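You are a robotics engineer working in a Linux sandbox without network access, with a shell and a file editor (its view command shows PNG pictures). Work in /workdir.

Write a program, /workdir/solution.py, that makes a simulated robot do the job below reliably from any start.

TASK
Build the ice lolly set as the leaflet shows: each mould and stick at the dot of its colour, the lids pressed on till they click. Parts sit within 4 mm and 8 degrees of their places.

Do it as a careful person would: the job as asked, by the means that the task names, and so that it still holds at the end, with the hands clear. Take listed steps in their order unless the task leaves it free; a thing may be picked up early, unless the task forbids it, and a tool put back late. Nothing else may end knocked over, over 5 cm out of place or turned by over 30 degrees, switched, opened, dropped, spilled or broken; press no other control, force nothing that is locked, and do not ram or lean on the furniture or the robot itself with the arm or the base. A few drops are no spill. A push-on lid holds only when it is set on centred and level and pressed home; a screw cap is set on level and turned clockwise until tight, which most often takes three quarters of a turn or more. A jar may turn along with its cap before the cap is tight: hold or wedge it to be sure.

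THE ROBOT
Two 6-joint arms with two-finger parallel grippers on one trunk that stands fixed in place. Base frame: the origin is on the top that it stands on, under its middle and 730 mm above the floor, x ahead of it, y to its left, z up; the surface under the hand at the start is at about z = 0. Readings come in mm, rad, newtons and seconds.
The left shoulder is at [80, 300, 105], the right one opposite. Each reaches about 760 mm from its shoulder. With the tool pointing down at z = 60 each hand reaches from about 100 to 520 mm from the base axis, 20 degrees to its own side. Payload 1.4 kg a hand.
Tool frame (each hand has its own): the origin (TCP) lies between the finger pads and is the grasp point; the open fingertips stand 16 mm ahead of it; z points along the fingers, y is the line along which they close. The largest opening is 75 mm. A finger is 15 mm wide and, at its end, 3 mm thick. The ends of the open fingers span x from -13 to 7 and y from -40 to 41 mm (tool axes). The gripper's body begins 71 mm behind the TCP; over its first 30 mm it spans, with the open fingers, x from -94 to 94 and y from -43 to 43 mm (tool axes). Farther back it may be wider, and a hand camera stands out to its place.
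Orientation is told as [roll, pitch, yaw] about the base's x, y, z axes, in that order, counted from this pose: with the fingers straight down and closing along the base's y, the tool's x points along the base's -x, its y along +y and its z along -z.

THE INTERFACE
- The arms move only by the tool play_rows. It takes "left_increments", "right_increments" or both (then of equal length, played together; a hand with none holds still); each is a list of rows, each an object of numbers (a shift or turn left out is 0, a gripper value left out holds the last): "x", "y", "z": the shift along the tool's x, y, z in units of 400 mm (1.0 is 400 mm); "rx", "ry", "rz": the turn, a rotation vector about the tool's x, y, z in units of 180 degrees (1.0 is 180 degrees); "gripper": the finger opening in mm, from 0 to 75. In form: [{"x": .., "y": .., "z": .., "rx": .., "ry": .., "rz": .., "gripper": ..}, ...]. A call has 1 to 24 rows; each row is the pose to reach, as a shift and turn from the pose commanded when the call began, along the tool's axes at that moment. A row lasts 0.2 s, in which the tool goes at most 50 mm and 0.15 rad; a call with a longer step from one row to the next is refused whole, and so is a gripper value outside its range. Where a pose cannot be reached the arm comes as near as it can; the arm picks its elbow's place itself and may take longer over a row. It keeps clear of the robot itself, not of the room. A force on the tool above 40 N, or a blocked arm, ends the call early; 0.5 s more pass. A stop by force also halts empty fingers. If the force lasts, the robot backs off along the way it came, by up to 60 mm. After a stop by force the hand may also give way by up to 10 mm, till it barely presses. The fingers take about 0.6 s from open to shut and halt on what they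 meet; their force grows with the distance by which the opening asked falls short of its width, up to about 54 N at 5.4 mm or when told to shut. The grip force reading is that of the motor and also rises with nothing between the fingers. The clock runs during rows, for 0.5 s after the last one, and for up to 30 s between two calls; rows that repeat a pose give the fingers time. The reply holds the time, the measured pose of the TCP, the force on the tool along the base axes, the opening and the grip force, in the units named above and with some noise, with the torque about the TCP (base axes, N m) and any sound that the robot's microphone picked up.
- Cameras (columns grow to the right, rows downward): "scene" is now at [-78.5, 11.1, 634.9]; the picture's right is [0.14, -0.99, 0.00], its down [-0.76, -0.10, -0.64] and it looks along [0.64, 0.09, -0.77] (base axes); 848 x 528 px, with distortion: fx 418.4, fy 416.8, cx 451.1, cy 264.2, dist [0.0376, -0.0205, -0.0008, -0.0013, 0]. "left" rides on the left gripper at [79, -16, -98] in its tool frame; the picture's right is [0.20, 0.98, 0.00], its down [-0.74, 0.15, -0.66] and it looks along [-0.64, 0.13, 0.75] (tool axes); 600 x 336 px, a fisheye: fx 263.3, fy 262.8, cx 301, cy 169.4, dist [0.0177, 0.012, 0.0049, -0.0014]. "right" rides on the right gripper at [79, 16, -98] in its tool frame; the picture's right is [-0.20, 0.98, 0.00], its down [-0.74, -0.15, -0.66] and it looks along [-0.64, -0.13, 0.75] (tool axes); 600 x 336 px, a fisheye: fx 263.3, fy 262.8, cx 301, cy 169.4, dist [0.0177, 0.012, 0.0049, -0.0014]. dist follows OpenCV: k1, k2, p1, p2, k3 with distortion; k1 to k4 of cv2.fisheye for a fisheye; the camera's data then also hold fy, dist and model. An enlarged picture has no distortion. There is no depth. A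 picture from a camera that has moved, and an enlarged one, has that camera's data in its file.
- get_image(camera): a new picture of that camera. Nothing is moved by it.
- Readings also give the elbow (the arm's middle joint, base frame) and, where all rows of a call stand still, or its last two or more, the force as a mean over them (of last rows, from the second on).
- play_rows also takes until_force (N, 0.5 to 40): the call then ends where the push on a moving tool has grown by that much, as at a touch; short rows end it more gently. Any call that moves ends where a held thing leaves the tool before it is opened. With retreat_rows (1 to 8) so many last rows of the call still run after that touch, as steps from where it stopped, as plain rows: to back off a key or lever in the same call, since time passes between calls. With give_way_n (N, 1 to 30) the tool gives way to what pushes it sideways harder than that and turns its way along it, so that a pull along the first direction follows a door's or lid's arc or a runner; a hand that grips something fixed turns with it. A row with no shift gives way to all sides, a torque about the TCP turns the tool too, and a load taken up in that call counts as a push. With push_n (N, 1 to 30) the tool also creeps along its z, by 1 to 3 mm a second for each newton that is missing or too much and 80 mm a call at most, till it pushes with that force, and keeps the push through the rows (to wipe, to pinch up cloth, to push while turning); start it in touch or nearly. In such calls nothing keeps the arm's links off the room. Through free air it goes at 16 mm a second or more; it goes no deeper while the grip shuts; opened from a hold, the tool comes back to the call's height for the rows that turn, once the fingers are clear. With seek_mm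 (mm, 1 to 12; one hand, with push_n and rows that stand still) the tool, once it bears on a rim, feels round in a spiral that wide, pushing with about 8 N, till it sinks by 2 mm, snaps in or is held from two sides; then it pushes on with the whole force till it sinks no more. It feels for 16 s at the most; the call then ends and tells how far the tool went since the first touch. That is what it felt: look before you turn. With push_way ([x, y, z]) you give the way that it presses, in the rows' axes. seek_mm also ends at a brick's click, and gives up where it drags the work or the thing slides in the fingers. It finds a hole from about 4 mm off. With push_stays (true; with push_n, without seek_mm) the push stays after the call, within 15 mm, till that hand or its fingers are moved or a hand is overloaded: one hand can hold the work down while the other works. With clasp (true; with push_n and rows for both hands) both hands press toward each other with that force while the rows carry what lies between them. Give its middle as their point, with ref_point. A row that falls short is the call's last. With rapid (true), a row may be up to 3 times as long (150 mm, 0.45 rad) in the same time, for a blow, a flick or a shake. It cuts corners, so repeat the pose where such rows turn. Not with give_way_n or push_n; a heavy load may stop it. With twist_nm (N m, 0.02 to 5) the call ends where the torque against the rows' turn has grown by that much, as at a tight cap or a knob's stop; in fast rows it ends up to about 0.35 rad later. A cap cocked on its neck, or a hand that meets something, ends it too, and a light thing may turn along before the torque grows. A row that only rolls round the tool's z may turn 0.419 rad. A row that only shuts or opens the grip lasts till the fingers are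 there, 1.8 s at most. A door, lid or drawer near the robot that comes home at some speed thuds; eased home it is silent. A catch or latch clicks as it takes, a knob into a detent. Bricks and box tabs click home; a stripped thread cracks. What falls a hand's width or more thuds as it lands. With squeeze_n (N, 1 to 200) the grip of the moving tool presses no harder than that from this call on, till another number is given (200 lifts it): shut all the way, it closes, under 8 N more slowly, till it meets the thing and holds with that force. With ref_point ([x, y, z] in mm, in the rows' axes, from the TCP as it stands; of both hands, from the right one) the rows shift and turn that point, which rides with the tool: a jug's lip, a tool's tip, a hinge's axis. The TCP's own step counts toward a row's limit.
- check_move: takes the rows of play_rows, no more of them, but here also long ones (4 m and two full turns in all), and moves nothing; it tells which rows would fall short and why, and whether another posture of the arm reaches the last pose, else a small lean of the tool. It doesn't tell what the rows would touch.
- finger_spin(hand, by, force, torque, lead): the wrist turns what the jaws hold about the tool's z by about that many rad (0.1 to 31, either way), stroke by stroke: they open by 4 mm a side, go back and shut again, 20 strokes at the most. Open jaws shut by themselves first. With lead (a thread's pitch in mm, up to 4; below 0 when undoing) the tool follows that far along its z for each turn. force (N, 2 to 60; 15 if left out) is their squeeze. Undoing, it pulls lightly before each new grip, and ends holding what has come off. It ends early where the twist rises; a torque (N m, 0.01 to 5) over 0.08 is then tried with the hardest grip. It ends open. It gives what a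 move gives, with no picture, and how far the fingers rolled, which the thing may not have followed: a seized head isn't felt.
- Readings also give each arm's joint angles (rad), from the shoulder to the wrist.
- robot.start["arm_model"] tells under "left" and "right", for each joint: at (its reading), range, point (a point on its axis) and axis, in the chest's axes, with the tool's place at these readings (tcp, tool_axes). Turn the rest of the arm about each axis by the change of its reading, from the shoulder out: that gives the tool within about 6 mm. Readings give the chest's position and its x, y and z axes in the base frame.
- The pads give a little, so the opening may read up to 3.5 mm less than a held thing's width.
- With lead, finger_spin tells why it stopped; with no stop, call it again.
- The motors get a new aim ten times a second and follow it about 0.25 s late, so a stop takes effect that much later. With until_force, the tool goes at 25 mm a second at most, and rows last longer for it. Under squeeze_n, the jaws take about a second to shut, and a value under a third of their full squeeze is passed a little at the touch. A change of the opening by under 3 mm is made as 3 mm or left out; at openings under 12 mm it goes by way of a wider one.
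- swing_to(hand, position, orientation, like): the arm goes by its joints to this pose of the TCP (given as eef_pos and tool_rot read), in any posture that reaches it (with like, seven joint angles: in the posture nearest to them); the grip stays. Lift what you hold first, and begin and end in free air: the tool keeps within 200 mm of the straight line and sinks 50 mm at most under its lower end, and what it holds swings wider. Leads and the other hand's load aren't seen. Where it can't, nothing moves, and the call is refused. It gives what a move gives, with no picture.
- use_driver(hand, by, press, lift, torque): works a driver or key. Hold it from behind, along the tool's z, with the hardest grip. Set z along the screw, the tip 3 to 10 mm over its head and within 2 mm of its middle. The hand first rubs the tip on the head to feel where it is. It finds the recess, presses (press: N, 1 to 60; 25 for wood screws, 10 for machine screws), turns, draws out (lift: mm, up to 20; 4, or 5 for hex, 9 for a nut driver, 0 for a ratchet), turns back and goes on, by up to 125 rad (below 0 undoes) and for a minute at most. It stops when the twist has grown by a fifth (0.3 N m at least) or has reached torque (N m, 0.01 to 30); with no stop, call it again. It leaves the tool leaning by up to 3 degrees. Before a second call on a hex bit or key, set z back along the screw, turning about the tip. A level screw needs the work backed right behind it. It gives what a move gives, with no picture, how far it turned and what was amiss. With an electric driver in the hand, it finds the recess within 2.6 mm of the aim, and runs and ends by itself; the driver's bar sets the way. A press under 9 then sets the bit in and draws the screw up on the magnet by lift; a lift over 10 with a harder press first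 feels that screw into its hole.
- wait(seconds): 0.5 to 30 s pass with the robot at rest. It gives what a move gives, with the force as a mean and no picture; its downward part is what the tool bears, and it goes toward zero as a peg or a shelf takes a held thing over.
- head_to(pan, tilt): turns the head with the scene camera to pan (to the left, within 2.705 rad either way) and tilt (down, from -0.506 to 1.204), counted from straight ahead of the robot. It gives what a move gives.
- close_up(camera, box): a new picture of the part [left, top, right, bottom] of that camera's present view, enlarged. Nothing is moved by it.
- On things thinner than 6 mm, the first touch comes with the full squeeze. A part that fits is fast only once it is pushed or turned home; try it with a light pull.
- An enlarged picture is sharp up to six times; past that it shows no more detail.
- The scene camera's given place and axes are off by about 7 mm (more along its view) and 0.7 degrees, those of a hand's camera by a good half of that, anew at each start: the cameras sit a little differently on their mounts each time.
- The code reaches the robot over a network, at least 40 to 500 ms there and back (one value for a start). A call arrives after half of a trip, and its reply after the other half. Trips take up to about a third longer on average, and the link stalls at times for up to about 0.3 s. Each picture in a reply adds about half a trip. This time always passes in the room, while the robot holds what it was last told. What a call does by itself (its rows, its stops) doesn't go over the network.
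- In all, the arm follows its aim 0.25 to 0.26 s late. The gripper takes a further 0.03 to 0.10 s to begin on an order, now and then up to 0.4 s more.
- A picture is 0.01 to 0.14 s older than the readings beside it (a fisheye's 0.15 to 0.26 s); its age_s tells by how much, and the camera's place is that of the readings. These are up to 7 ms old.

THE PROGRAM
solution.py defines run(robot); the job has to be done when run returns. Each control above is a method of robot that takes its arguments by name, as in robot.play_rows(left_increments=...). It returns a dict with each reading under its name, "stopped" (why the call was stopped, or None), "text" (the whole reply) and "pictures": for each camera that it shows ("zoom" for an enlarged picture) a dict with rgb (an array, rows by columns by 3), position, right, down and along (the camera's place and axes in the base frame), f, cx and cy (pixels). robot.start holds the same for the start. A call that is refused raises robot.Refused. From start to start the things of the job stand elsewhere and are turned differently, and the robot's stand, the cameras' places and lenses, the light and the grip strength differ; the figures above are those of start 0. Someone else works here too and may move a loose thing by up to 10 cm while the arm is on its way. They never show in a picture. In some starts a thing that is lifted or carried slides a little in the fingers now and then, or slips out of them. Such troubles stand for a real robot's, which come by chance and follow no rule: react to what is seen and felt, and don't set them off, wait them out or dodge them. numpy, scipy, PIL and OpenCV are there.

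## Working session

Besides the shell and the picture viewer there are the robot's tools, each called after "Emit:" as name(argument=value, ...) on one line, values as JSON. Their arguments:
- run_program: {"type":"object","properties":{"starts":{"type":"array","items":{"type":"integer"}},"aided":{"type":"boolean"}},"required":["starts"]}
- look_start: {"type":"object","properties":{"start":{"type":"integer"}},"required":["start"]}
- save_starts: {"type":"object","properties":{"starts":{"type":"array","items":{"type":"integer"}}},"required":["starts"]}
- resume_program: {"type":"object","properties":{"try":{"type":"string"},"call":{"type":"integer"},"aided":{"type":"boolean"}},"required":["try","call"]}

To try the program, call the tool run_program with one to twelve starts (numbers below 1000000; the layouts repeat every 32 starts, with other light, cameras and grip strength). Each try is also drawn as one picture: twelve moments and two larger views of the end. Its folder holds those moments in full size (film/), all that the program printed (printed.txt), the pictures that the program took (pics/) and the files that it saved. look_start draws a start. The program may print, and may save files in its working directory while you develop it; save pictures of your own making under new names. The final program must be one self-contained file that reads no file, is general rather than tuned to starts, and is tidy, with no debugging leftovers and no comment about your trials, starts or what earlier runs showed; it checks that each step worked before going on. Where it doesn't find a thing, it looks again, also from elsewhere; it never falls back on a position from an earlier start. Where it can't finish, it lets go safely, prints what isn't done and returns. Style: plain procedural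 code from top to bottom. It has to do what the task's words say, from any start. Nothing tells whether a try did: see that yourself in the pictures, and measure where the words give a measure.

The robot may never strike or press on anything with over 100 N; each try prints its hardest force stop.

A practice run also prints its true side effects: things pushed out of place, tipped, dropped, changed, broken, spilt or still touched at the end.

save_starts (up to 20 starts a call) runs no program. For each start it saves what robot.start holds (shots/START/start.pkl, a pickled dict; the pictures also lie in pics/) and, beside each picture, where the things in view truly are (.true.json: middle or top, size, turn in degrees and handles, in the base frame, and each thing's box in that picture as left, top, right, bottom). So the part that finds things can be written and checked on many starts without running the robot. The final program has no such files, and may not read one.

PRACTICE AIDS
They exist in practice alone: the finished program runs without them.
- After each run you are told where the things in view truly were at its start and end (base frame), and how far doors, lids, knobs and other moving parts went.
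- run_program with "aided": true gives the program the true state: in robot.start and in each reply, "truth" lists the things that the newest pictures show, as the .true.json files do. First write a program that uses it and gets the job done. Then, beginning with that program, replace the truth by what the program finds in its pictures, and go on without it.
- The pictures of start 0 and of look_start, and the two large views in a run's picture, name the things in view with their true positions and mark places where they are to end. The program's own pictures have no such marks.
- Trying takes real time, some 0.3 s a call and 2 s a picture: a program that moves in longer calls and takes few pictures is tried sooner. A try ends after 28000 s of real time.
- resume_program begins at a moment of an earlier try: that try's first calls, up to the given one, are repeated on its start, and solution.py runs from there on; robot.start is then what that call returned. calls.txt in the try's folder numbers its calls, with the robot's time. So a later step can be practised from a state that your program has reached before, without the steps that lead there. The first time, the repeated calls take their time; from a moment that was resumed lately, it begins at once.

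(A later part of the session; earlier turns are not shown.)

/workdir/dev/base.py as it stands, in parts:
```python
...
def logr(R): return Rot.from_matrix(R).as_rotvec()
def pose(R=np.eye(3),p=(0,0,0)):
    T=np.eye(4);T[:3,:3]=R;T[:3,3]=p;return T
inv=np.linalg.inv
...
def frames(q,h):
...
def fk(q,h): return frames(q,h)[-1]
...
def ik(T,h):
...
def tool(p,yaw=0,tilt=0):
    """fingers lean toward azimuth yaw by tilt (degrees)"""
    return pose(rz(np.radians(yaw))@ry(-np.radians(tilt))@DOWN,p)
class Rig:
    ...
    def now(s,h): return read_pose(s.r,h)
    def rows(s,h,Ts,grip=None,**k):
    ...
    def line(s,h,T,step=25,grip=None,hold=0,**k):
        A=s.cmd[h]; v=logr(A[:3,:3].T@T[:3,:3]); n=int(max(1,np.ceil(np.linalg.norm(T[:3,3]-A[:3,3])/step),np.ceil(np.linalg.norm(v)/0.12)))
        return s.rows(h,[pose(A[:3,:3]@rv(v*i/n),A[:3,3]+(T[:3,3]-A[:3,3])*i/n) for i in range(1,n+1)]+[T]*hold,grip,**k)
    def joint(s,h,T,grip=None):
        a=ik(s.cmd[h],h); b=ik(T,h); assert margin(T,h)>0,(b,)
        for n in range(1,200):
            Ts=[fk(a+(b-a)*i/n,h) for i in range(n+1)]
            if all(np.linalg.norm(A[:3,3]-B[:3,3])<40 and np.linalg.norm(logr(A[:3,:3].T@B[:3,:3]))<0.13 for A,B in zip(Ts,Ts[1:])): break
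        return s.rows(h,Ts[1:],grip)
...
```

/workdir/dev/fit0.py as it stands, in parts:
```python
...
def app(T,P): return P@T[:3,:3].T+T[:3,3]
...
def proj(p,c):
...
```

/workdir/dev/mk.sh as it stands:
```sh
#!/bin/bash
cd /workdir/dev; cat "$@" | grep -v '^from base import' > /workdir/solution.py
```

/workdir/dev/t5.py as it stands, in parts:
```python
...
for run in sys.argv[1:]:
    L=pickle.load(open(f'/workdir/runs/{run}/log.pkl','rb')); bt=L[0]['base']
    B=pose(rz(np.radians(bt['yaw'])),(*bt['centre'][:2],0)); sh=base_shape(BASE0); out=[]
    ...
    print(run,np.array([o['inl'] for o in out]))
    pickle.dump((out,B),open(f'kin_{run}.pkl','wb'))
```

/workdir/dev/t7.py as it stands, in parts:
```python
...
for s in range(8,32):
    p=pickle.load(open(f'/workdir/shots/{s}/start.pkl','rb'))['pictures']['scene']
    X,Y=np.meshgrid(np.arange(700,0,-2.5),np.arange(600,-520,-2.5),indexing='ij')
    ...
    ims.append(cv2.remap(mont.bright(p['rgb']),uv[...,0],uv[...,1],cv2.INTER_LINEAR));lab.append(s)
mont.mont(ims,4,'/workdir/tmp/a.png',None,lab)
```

Emit:
run_program(starts=[10])

```text
start 10: the program ran to its end; ended at 57 s after 44 calls; force stops 1, the hardest at 42 N; side effects: none; picture: runs/011_start10/film.png
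truly, at the start (base frame, mm): lolly stand base middle [378.0, -4.0, 13.0], turned -83.0 degrees; end frame middle [411.0, -310.0, 43.0], turned 1.0 degrees; end frame middle [476.0, -310.0, 43.0], turned 1.0 degrees; mould deck middle [380.0, -215.0, 24.0], turned 1.0 degrees; lolly mould middle [378.0, 460.0, 38.0], turned 137.0 degrees; lolly stick middle [443.0, 294.0, 58.0], turned 0.0 degrees; lolly mould middle [529.0, 453.0, 11.0], turned 70.0 degrees; lolly stick middle [337.0, 294.0, 58.0], turned 0.0 degrees; lolly mould middle [336.0, 368.0, 47.0], turned 0.0 degrees; lolly stick middle [499.0, 294.0, 58.0], turned 0.0 degrees; lolly mould middle [460.0, 457.0, 38.0], turned -44.0 degrees; lolly stick middle [391.0, 294.0, 58.0], turned 0.0 degrees; lolly mould middle [202.0, 411.0, 38.0], turned -154.0 degrees; lolly stick middle [283.0, 294.0, 58.0], turned 0.0 degrees; lolly filler middle [431.0, -418.0, 32.0], turned -8.0 degrees; drip lid middle [336.0, 216.0, 17.0], turned 0.0 degrees
truly, at the end (base frame, mm): lolly stand base middle [378.0, -4.0, 13.0], turned -83.0 degrees; end frame middle [411.0, -310.0, 43.0], turned 1.0 degrees; end frame middle [476.0, -310.0, 43.0], turned 1.0 degrees; mould deck middle [380.0, -215.0, 24.0], turned 1.0 degrees; lolly mould middle [378.0, 460.0, 38.0], turned 137.0 degrees; lolly stick middle [443.0, 294.0, 58.0], turned 0.0 degrees; lolly mould middle [529.0, 453.0, 11.0], turned 70.0 degrees; lolly stick middle [337.0, 294.0, 58.0], turned 0.0 degrees; lolly mould middle [336.0, 368.0, 47.0], turned 0.0 degrees; lolly stick middle [499.0, 294.0, 58.0], turned 0.0 degrees; lolly mould middle [460.0, 457.0, 38.0], turned -44.0 degrees; lolly stick middle [391.0, 294.0, 58.0], turned 0.0 degrees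; lolly mould middle [202.0, 411.0, 38.0], turned -154.0 degrees; lolly stick middle [283.0, 294.0, 58.0], turned 0.0 degrees; lolly filler middle [431.0, -418.0, 32.0], turned -8.0 degrees; drip lid middle [336.0, 216.0, 17.0], turned 0.0 degrees
 1.54] [-1.5, 0.8, -0.1]
1.0 [1.11 0.76 1.57 1.   1.35 1.47] [-1.4, 1.3, -0.6]
0.8 [1.07 0.78 1.47 0.99 1.05 1.06] [-1.3, 0.6, -1.3]
0.6 [0.74 0.76 1.28 0.94 1.07 0.84] [-2.3, 1.9, -1.3]
0.4 [0.66 0.72 1.04 0.91 0.73 0.54] [-0.8, 0.8, -2.9]
0.2 [0.49 0.78 0.31 0.84 0.62 0.19] [-0.3, 0.7, -1.7]
0.0 [0.23 0.78 0.25 0.3  0.61 0.09] [0.1, -0.2, -1.8]
-0.2 [ 0.12  0.75  0.24  0.03  0.1  -0.05] [2.5, -1.4, 0.4]
-0.4 [-0.08  0.6   0.   -0.17  0.06 -0.21] [0.0, 0.1, -0.2]
-0.6 [-0.43 -0.08  0.09 -0.78  0.17 -0.18] [-1.5, 1.2, -1.3]
-0.8 [-0.76 -0.14 -0.14 -0.69  0.01 -0.36] [-2.4, 2.3, -2.6]
-1.0 [-0.82 -0.37  0.07 -1.02 -0.47 -0.55] [0.1, 1.0, -0.7]
-1.2 [-0.97 -0.49 -0.4  -1.   -0.64 -0.82] [1.3, -0.6, -0.8]
-1.4 [-1.2  -0.84 -0.48 -1.38 -0.76 -1.11] [-3.7, 2.6, -2.7]
-1.6 [-1.4  -0.75 -1.24 -1.23 -1.29 -1.24] [0.1, 1.0, -1.1]
wait [-1.47 -0.85 -1.16 -1.35 -1.17 -1.17] [-1.0, -0.3, -1.1]
0 [250.6  98.9  29.2] [-0.6 -0.2  1.8] [0.05 0.05 0.04] dq [ 0.15 -0.46 -0.56  0.67 -0.37  0.07] tau [-0.12 -0.37 -0.39 -0.01 -0.1   0.07] None
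4 [250.4  98.9  25.3] [ 0.4 -0.2  1.4] [0.06 0.06 0.  ] dq [ 0.19 -0.4  -0.68  0.88 -0.49 -0.02] tau [ 0.04 -0.31 -0.49 -0.13  0.01  0.  ] None
8 [250.4  99.   24.4] [-2.7  0.8  7.5] [0.15 0.04 0.04] dq [ 0.23 -0.9  -1.04  1.64 -0.54 -0.04] tau [-0.35 -1.59 -1.32  0.11 -0.23  0.1 ] None
12 [250.2  98.8  24.2] [-2.2  2.6 12. ] [ 0.18  0.12 -0.02] dq [ 0.08 -1.43 -1.59  2.67 -0.36  0.09] tau [ 0.03 -2.59 -2.33  0.02 -0.08  0.02] None
16 [249.9  98.5  23.9] [-3.3  2.9 17. ] [0.24 0.18 0.04] dq [ 0.06 -1.91 -2.18  3.77 -0.49  0.05] tau [-0.07 -3.71 -3.44 -0.06 -0.21  0.12] None
20 [250.2  99.   23.6] [-4.7  4.5 20.9] [0.3  0.16 0.03] dq [ 0.16 -2.69 -2.45  4.57 -0.45  0.05] tau [-0.06 -4.51 -3.9   0.12 -0.19  0.11] None
24 [249.5  99.1  22.3] [-7.3  5.9 24.4] [0.33 0.2  0.03] dq [ 0.07 -3.32 -2.65  5.33 -0.42  0.14] tau [-0.32 -5.1  -3.94  0.53 -0.39  0.18] None
28 [249.1  99.4  20.8] [-6.3  7.4 26.3] [0.38 0.19 0.04] dq [ 0.09 -3.67 -3.13  6.42 -0.49  0.09] tau [ 0.18 -5.5  -4.33  0.5  -0.08  0.11] None
32 [249.2  99.6  20.5] [-8.8  8.6 31.5] [0.41 0.25 0.01] dq [ 0.13 -4.3  -3.62  7.53 -0.48  0.1 ] tau [-0.13 -6.54 -4.94  0.76 -0.33  0.17] None
36 [244.9  99.5  24.3] [-1.7  1.   3.7] [0.07 0.08 0.01] dq [ 0.04 -5.79 -4.57 10.36 -1.31  0.37] tau [-0.15 -0.67 -0.38  0.26 -0.14  0.07] stopped in row 2 (left hand): the force on the tool passed its limit at 42 N (the readings are from after the stop); the commanded pose is now the measured one
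```

```bash
cd /workdir; head -17 runs/011_start10/printed.txt
```

```text
arrive [ 0.16 -0.91  0.77  0.22  0.53  0.51] 5.4
wait [ 0.14 -0.81  0.52  0.27  0.46  0.47] [-3.0, 2.7, -2.0]
wait [ 0.15 -0.92  0.69  0.09  0.41  0.51] [-3.5, 1.8, -1.6]
wait [ 0.14 -0.86  0.59  0.13  0.41  0.52] [-3.1, 0.8, -1.3]
0.2 [ 0.2  -0.23  0.28  0.32  0.36  0.37] [-3.3, 2.8, -2.3]
0.4 [ 0.34 -0.14  0.33  0.37  0.5   0.43] [-2.3, 0.6, -0.1]
0.6 [ 0.45 -0.16  0.58  0.37  0.54  0.55] [2.0, -2.2, 1.9]
0.8 [ 0.64 -0.    0.61  0.53  0.61  0.61] [-2.0, 1.2, -0.5]
1.0 [ 0.7  -0.02  1.53  0.45  0.82  0.87] [-3.0, 1.9, -1.1]
1.2 [0.89 0.56 1.37 1.05 1.06 1.05] [-5.0, 2.3, -1.4]
1.4 [1.06 0.63 1.5  1.12 1.21 1.28] [-5.1, 2.4, -1.9]
1.6 [1.5  0.77 1.66 1.22 1.21 1.52] [-2.8, 0.4, -0.5]
1.4 [1.37 0.87 1.49 1.39 1.27 1.45] [-1.0, 1.0, -0.2]
1.2 [1.21 0.81 1.49 1.31 1.33 1.54] [-1.5, 0.8, -0.1]
1.0 [1.11 0.76 1.57 1.   1.35 1.47] [-1.4, 1.3, -0.6]
0.8 [1.07 0.78 1.47 0.99 1.05 1.06] [-1.3, 0.6, -1.3]
0.6 [0.74 0.76 1.28 0.94 1.07 0.84] [-2.3, 1.9, -1.3]
```

```bash
cd /workdir/dev; cat > e6.py <<'EOF'
def run(robot):
    g=Rig(robot); h='left'
    g.line('left',pose(p=(0,0,20))@g.cmd['left'])
    g.joint('left',tool((330,250,230),-30,30))
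    rng=np.random.default_rng(0)
    BAND=np.radians([0.25,0.75,0.55,0.4,0.45,0.4])
    def err(T): 
        N=g.now(h); return np.r_[(N@[0,0,40,1]-T@[0,0,40,1])[:3],np.degrees(logr(N[:3,:3]@T[:3,:3].T))]
    def q(): return ik(g.now(h),h)
    res={}
    def rec(k,T): res.setdefault(k,[]).append(np.r_[err(T),np.degrees(q()-ik(T,h))])
    for n in range(8):
        T=tool((rng.uniform(330,410),rng.uniform(-70,120),rng.uniform(110,170)),-90,33); q0=ik(T,h)
        U=pose(p=(0,0,25))@T
        for mode in ('iter','d1','d2','d3'):
            g.joint(h,pose(p=(rng.normal()*20,rng.normal()*20,10))@U); g.line(h,U); g.line(h,T,step=8); rec('plain',T)
            if mode=='iter':
                c=q0.copy()
                for k in range(3):
                    c=c+0.9*(q0-q()); g.rows(h,[fk(c,h)]); rec('iter%d'%k,T)
            else:
                amp={'d1':np.outer(np.linspace(2,0.3,12),[1]).ravel()*np.tile([1,-1],6),'d2':np.linspace(1.6,0.3,16)*np.tile([1,1,-1,-1],4),'d3':np.linspace(4,0.5,12)*np.tile([1,-1],6)}[mode]
                c=q0.copy()
                for k in range(2):
                    g.rows(h,[fk(c+a*BAND*[1,1,-1,1,1,1],h) for a in amp]+[fk(c,h)]); rec(mode+str(k),T); c=c+(q0-q())*0.8
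                D=pose(p=(0,0,-6))@T; g.rows(h,[pose(p=(0,0,-k))@g.cmd[h] for k in (2,4,6)]); rec(mode+'down',D)
    for k,v in res.items(): print(k,'\n  mean',np.mean(v,0),'\n  sd  ',np.std(v,0))
    T=tool((250,100,25),-90,30); g.joint(h,pose(p=(0,0,100))@T,grip=0); g.line(h,T); g.line(h,pose(p=(0,0,-6))@T,hold=2)
    qq=q(); F=frames(qq,h); t=(F[-1]@[0,0,15,1])[:3]
    AX=[(0,0,1),(0,1,0),(0,1,0),(0,1,0),(1,0,0),(0,0,1)]
    J=np.array([np.cross(F[j][:3,:3]@AX[j],t-F[j][:3,3]) for j in range(6)])/1000
    for f in (5,10,15,20,25,30,15,5):
        dq=J@[0,0,-f]/[80,80,80,10,10,10]; g.rows(h,[fk(qq+dq,h)]*4); d=qq+dq-q()
        tau=np.array([(np.cross(F[-1][:3,3]-F[j][:3,3],g.r['left_mean force'])/1000+g.r['left_moment'])@(F[j][:3,:3]@AX[j]) for j in range(6)])
        print(f,g.now(h)[:3,3],g.r['left_mean force'],np.degrees(d),-tau/d)
    g.line(h,pose(p=(0,0,40))@T)
EOF
./mk.sh base.py e6.py
```

```text
(no output)
```

Emit:
run_program(starts=[10])

```text
start 10: the program crashed; ended at 370 s after 204 calls; force stops 0; side effects: none; picture: runs/012_start10/film.png
truly, at the start (base frame, mm): lolly stand base middle [378.0, -4.0, 13.0], turned -83.0 degrees; end frame middle [411.0, -310.0, 43.0], turned 1.0 degrees; end frame middle [476.0, -310.0, 43.0], turned 1.0 degrees; mould deck middle [380.0, -215.0, 24.0], turned 1.0 degrees; lolly mould middle [378.0, 460.0, 38.0], turned 137.0 degrees; lolly stick middle [443.0, 294.0, 58.0], turned 0.0 degrees; lolly mould middle [529.0, 453.0, 11.0], turned 70.0 degrees; lolly stick middle [337.0, 294.0, 58.0], turned 0.0 degrees; lolly mould middle [336.0, 368.0, 47.0], turned 0.0 degrees; lolly stick middle [499.0, 294.0, 58.0], turned 0.0 degrees; lolly mould middle [460.0, 457.0,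 38.0], turned -44.0 degrees; lolly stick middle [391.0, 294.0, 58.0], turned 0.0 degrees; lolly mould middle [202.0, 411.0, 38.0], turned -154.0 degrees; lolly stick middle [283.0, 294.0, 58.0], turned 0.0 degrees; lolly filler middle [431.0, -418.0, 32.0], turned -8.0 degrees; drip lid middle [336.0, 216.0, 17.0], turned 0.0 degrees
truly, at the end (base frame, mm): lolly stand base middle [378.0, -4.0, 13.0], turned -83.0 degrees; end frame middle [411.0, -310.0, 43.0], turned 1.0 degrees; end frame middle [476.0, -310.0, 43.0], turned 1.0 degrees; mould deck middle [380.0, -215.0, 24.0], turned 1.0 degrees; lolly mould middle [378.0, 460.0, 38.0], turned 137.0 degrees; lolly stick middle [443.0, 294.0, 58.0], turned 0.0 degrees; lolly mould middle [529.0, 453.0, 11.0], turned 70.0 degrees; lolly stick middle [337.0, 294.0, 58.0], turned 0.0 degrees; lolly mould middle [336.0, 368.0, 47.0], turned 0.0 degrees; lolly stick middle [499.0, 294.0, 58.0], turned 0.0 degrees; lolly mould middle [460.0, 457.0, 38.0], turned -44.0 degrees; lolly stick middle [391.0, 294.0, 58.0], turned 0.0 degrees; lolly mould middle [202.0, 411.0, 38.0], turned -154.0 degrees; lolly stick middle [283.0, 294.0, 58.0], turned 0.0 degrees; lolly filler middle [431.0, -418.0, 32.0], turned -8.0 degrees; drip lid middle [336.0, 216.0, 17.0], turned 0.0 degrees
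 -0.05  0.16  0.03] 
  sd   [0.77 0.27 1.14 0.11 0.17 0.08 0.08 0.13 0.13 0.17 0.07 0.06]
d21 
  mean [ 0.1  -0.26 -0.35 -0.02  0.01 -0.03 -0.01  0.05  0.02 -0.08 -0.04 -0.01] 
  sd   [0.85 0.59 0.99 0.15 0.3  0.07 0.06 0.21 0.14 0.21 0.09 0.1 ]
d2down 
  mean [ 0.33 -0.66  2.82 -0.07 -0.05 -0.08 -0.04  0.08 -0.73  0.57 -0.06 -0.02] 
  sd   [0.74 0.42 1.43 0.13 0.25 0.11 0.09 0.23 0.22 0.12 0.08 0.1 ]
d30 
  mean [ 0.15  0.13 -2.22  0.23  0.17  0.01 -0.03  0.27  0.07 -0.09  0.1   0.01] 
  sd   [0.78 0.78 0.52 0.13 0.15 0.08 0.09 0.15 0.14 0.24 0.08 0.1 ]
d31 
  mean [-0.2   0.45 -0.63  0.03  0.04  0.03  0.04 -0.05  0.2  -0.1   0.01 -0.02] 
  sd   [1.14 1.03 0.48 0.15 0.09 0.13 0.08 0.29 0.37 0.31 0.08 0.21]
d3down 
  mean [ 0.33  0.11  3.37 -0.   -0.07  0.05  0.01 -0.04 -0.7   0.66  0.06  0.02] 
  sd   [0.56 0.62 1.51 0.15 0.18 0.17 0.09 0.29 0.19 0.23 0.09 0.22]
5 [251.   98.5  23. ] [-1.87, 0.75, 4.89] [-0.08  0.85  0.94  1.72  1.11 -0.06] [-167.97   77.29   47.09   -4.33   16.74   58.8 ]
10 [250.5  99.2  22.6] [-1.58, -0.33, 8.74] [ 0.01  1.8   1.94  3.28  1.99 -0.08] [1577.14   69.15   63.07    4.45   14.95   70.58]
15 [249.2 100.   21.9] [-0.16, -1.2, 13.96] [-0.    2.59  3.01  4.59  3.22  0.03] [-3541.52    78.74    77.84    10.58    10.82   -72.35]
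20 [248.7 100.6  21.2] [-1.58, -1.82, 17.58] [0.01 3.4  4.05 6.15 4.27 0.07] [2862.26   75.48   69.65    8.67   13.    -58.16]
25 [245.7 102.5  16.5] [-0.02, -1.96, 19.67] [0.06 3.76 4.59 7.94 5.46 0.04] [328.89  78.98  75.2   10.24   9.9  -45.04]
30 [244.8 102.5  15.9] [-0.44, -2.52, 24.23] [0.18 4.61 5.58 9.61 6.58 0.  ] [ 174.03   79.09   75.43   10.1    10.49 -416.67]
Traceback (most recent call last):
  File "solution.py", line 129, in run
    dq=J@[0,0,-f]/[80,80,80,10,10,10]; g.rows(h,[fk(qq+dq,h)]*4); d=qq+dq-q()
                                       ~~~~~~^^^^^^^^^^^^^^^^^^^
  File "solution.py", line 57, in rows
    s.r=s.robot.play_rows(**{h+'_increments':rows},**k); s.cmd[h]=T
        ~~~~~~~~~~~~~~~~~^^^^^^^^^^^^^^^^^^^^^^^^^^^^^^
Refused: row 1 steps farther than a row can; nothing moved
```

```bash
cd /workdir; cat $(ls -d runs/* | tail -1)/printed.txt | head -28
```

```text
plain 
  mean [-0.02  0.04 -0.27  0.25  0.26  0.06 -0.03  0.34 -0.49  0.48  0.08  0.07] 
  sd   [0.85 0.72 3.96 0.43 0.49 0.22 0.19 0.64 0.29 0.23 0.37 0.32]
iter0 
  mean [-0.04  0.09 -0.56  0.15 -0.04 -0.   -0.07  0.02  0.04 -0.03  0.14  0.02] 
  sd   [0.48 0.42 1.51 0.16 0.19 0.2  0.06 0.23 0.21 0.15 0.14 0.17]
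iter1 
  mean [-0.09  0.02 -1.04  0.12  0.01 -0.03 -0.05  0.06  0.11 -0.09  0.09 -0.  ] 
  sd   [0.53 0.31 1.05 0.11 0.12 0.09 0.07 0.12 0.17 0.16 0.1  0.13]
iter2 
  mean [ 0.07 -0.22 -0.52 -0.11 -0.02 -0.05  0.03 -0.03  0.2  -0.22 -0.1  -0.06] 
  sd   [0.58 0.69 1.04 0.17 0.16 0.11 0.1  0.14 0.14 0.1  0.19 0.11]
d10 
  mean [-0.63  0.44 -1.86  0.19  0.19  0.01 -0.04  0.08  0.24 -0.08  0.08  0.03] 
  sd   [0.78 0.55 0.67 0.11 0.11 0.09 0.09 0.12 0.14 0.14 0.1  0.08]
d11 
  mean [ 0.71  0.02 -0.6   0.04 -0.04  0.02  0.03  0.11 -0.01 -0.1   0.04 -0.03] 
  sd   [1.13 0.67 0.66 0.19 0.17 0.15 0.09 0.14 0.19 0.19 0.1  0.18]
d1down 
  mean [ 0.92 -0.13  2.52  0.01 -0.1   0.02  0.03  0.12 -0.73  0.55  0.05 -0.03] 
  sd   [0.86 0.53 1.04 0.16 0.13 0.13 0.07 0.15 0.33 0.24 0.12 0.15]
d20 
  mean [-0.01  0.9  -2.59  0.31  0.23  0.11  0.03  0.22  0.18 -0.05  0.16  0.03] 
  sd   [0.77 0.27 1.14 0.11 0.17 0.08 0.08 0.13 0.13 0.17 0.07 0.06]
d21 
  mean [ 0.1  -0.26 -0.35 -0.02  0.01 -0.03 -0.01  0.05  0.02 -0.08 -0.04 -0.01] 
  sd   [0.85 0.59 0.99 0.15 0.3  0.07 0.06 0.21 0.14 0.21 0.09 0.1 ]
d2down 
```

```bash
cd /workdir/dev; cat > t8.py <<'EOF'
from fit0 import *
import json,mont
for run in ['010_start2','010_start12']:
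    out,B=pickle.load(open(f'kin_{run}.pkl','rb')); L=pickle.load(open(f'/workdir/runs/{run}/log.pkl','rb'))
    K=[i for i,e in enumerate(L) if e['tag']=='kin']
    for o,i in list(zip(out,K))[::8]:
        s=''
        for p in (L[i]['pic'],L[i+1]['pic']):
            uv=np.rint(proj(p,app(inv(o['C'])@B,np.array([[95,0,12.],[-20,-33,12],[-60,-33,12]])))).astype(int)
            s+=str([p['rgb'][max(v-1,0):v+2,max(u-1,0):u+2].reshape(-1,3).mean(0).round().astype(int).tolist() if 0<u<600 and 0<v<p['rgb'].shape[0] else None for u,v in uv])+' '
        print(run,o['h'],s)
# hue / saturation histogram after white balance
H=[]
for cam in ['scene','left','right']:
  hist=np.zeros((100,360))
  for s in range(32):
    p=pickle.load(open(f'/workdir/shots/{s}/start.pkl','rb'))['pictures'][cam]
    a=cv2.GaussianBlur(p['rgb'].astype(np.float32),(0,0),0.8); v=a.min(2); w=a[v>np.percentile(v,97)].mean(0)
    if s%4==0: print(cam,s,w.round(),end='; ')
    hsv=cv2.cvtColor(a/w,cv2.COLOR_RGB2HSV); k=hsv[...,2]>0.12
    hist+=np.histogram2d(hsv[...,1][k],(hsv[...,0][k]+60)%360,[100,360],[[0,1],[0,360]])[0]
  im=cv2.applyColorMap((np.clip(np.log1p(hist)/9,0,1)*255).astype(np.uint8),cv2.COLORMAP_JET); im=cv2.resize(im,None,fx=4,fy=3,interpolation=0)
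  for x in range(0,360,20): cv2.putText(im,str((x-60)%360),(x*4,295),0,0.45,(255,255,255),1); cv2.line(im,(x*4,0),(x*4,300),(128,128,128))
  for y in range(0,100,20): cv2.line(im,(0,y*3),(1440,y*3),(128,128,128))
  H.append(im); print()
cv2.imwrite('/workdir/tmp/a.png',np.vstack(H))
EOF
python3 t8.py
```

```text
010_start2 right [[173, 177, 185], [125, 49, 47], [168, 109, 50]] [[172, 176, 184], [137, 44, 39], [174, 108, 34]] 
010_start2 right [[141, 145, 153], [126, 46, 44], [157, 96, 35]] [[122, 126, 134], [106, 37, 35], [135, 81, 29]] 
010_start2 right [[140, 141, 145], [98, 40, 38], [144, 100, 61]] [[149, 150, 154], [121, 38, 34], [173, 107, 32]] 
010_start2 left [[18, 18, 20], [95, 32, 29], [100, 59, 14]] [[18, 18, 20], [94, 31, 28], [88, 51, 12]] 
010_start2 left [[149, 147, 150], [129, 46, 42], [168, 105, 43]] [[136, 134, 137], [126, 39, 34], [159, 96, 28]] 
010_start2 left [[137, 135, 138], [108, 35, 31], [117, 71, 21]] [[143, 141, 143], [115, 37, 32], [124, 74, 20]] 
010_start12 right [[175, 182, 188], [125, 59, 57], [163, 112, 61]] [[169, 174, 181], [131, 41, 35], [169, 105, 32]] 
010_start12 right [[133, 140, 147], [113, 43, 39], [147, 89, 32]] [[128, 135, 141], [107, 37, 33], [137, 83, 28]] 
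010_start12 right [[157, 163, 169], [118, 39, 34], [141, 85, 28]] [[173, 180, 186], [134, 43, 36], [154, 94, 26]] 
010_start12 left [[51, 50, 51], [82, 26, 23], [87, 53, 13]] [[60, 59, 59], [82, 26, 23], [87, 53, 12]] 
010_start12 left [[120, 116, 116], [105, 44, 43], [140, 86, 38]] [[139, 134, 135], [129, 46, 44], [163, 100, 42]] 
010_start12 left [[114, 111, 110], [82, 24, 20], [102, 60, 18]] [[104, 102, 102], [75, 23, 19], [91, 53, 15]] 
scene 0 [150. 145. 142.]; scene 4 [153. 149. 147.]; scene 8 [159. 156. 152.]; scene 12 [164. 163. 170.]; scene 16 [189. 182. 182.]; scene 20 [158. 149. 150.]; scene 24 [158. 154. 153.]; scene 28 [166. 166. 166.]; 
left 0 [140. 132. 124.]; left 4 [177. 176. 173.]; left 8 [161. 152. 142.]; left 12 [156. 155. 158.]; left 16 [180. 176. 173.]; left 20 [155. 155. 164.]; left 24 [174. 165. 160.]; left 28 [158. 169. 175.]; 
right 0 [137. 130. 123.]; right 4 [139. 136. 134.]; right 8 [125. 121. 116.]; right 12 [149. 152. 155.]; right 16 [164. 158. 150.]; right 20 [192. 191. 199.]; right 24 [171. 167. 161.]; right 28 [145. 139. 141.]; 
```

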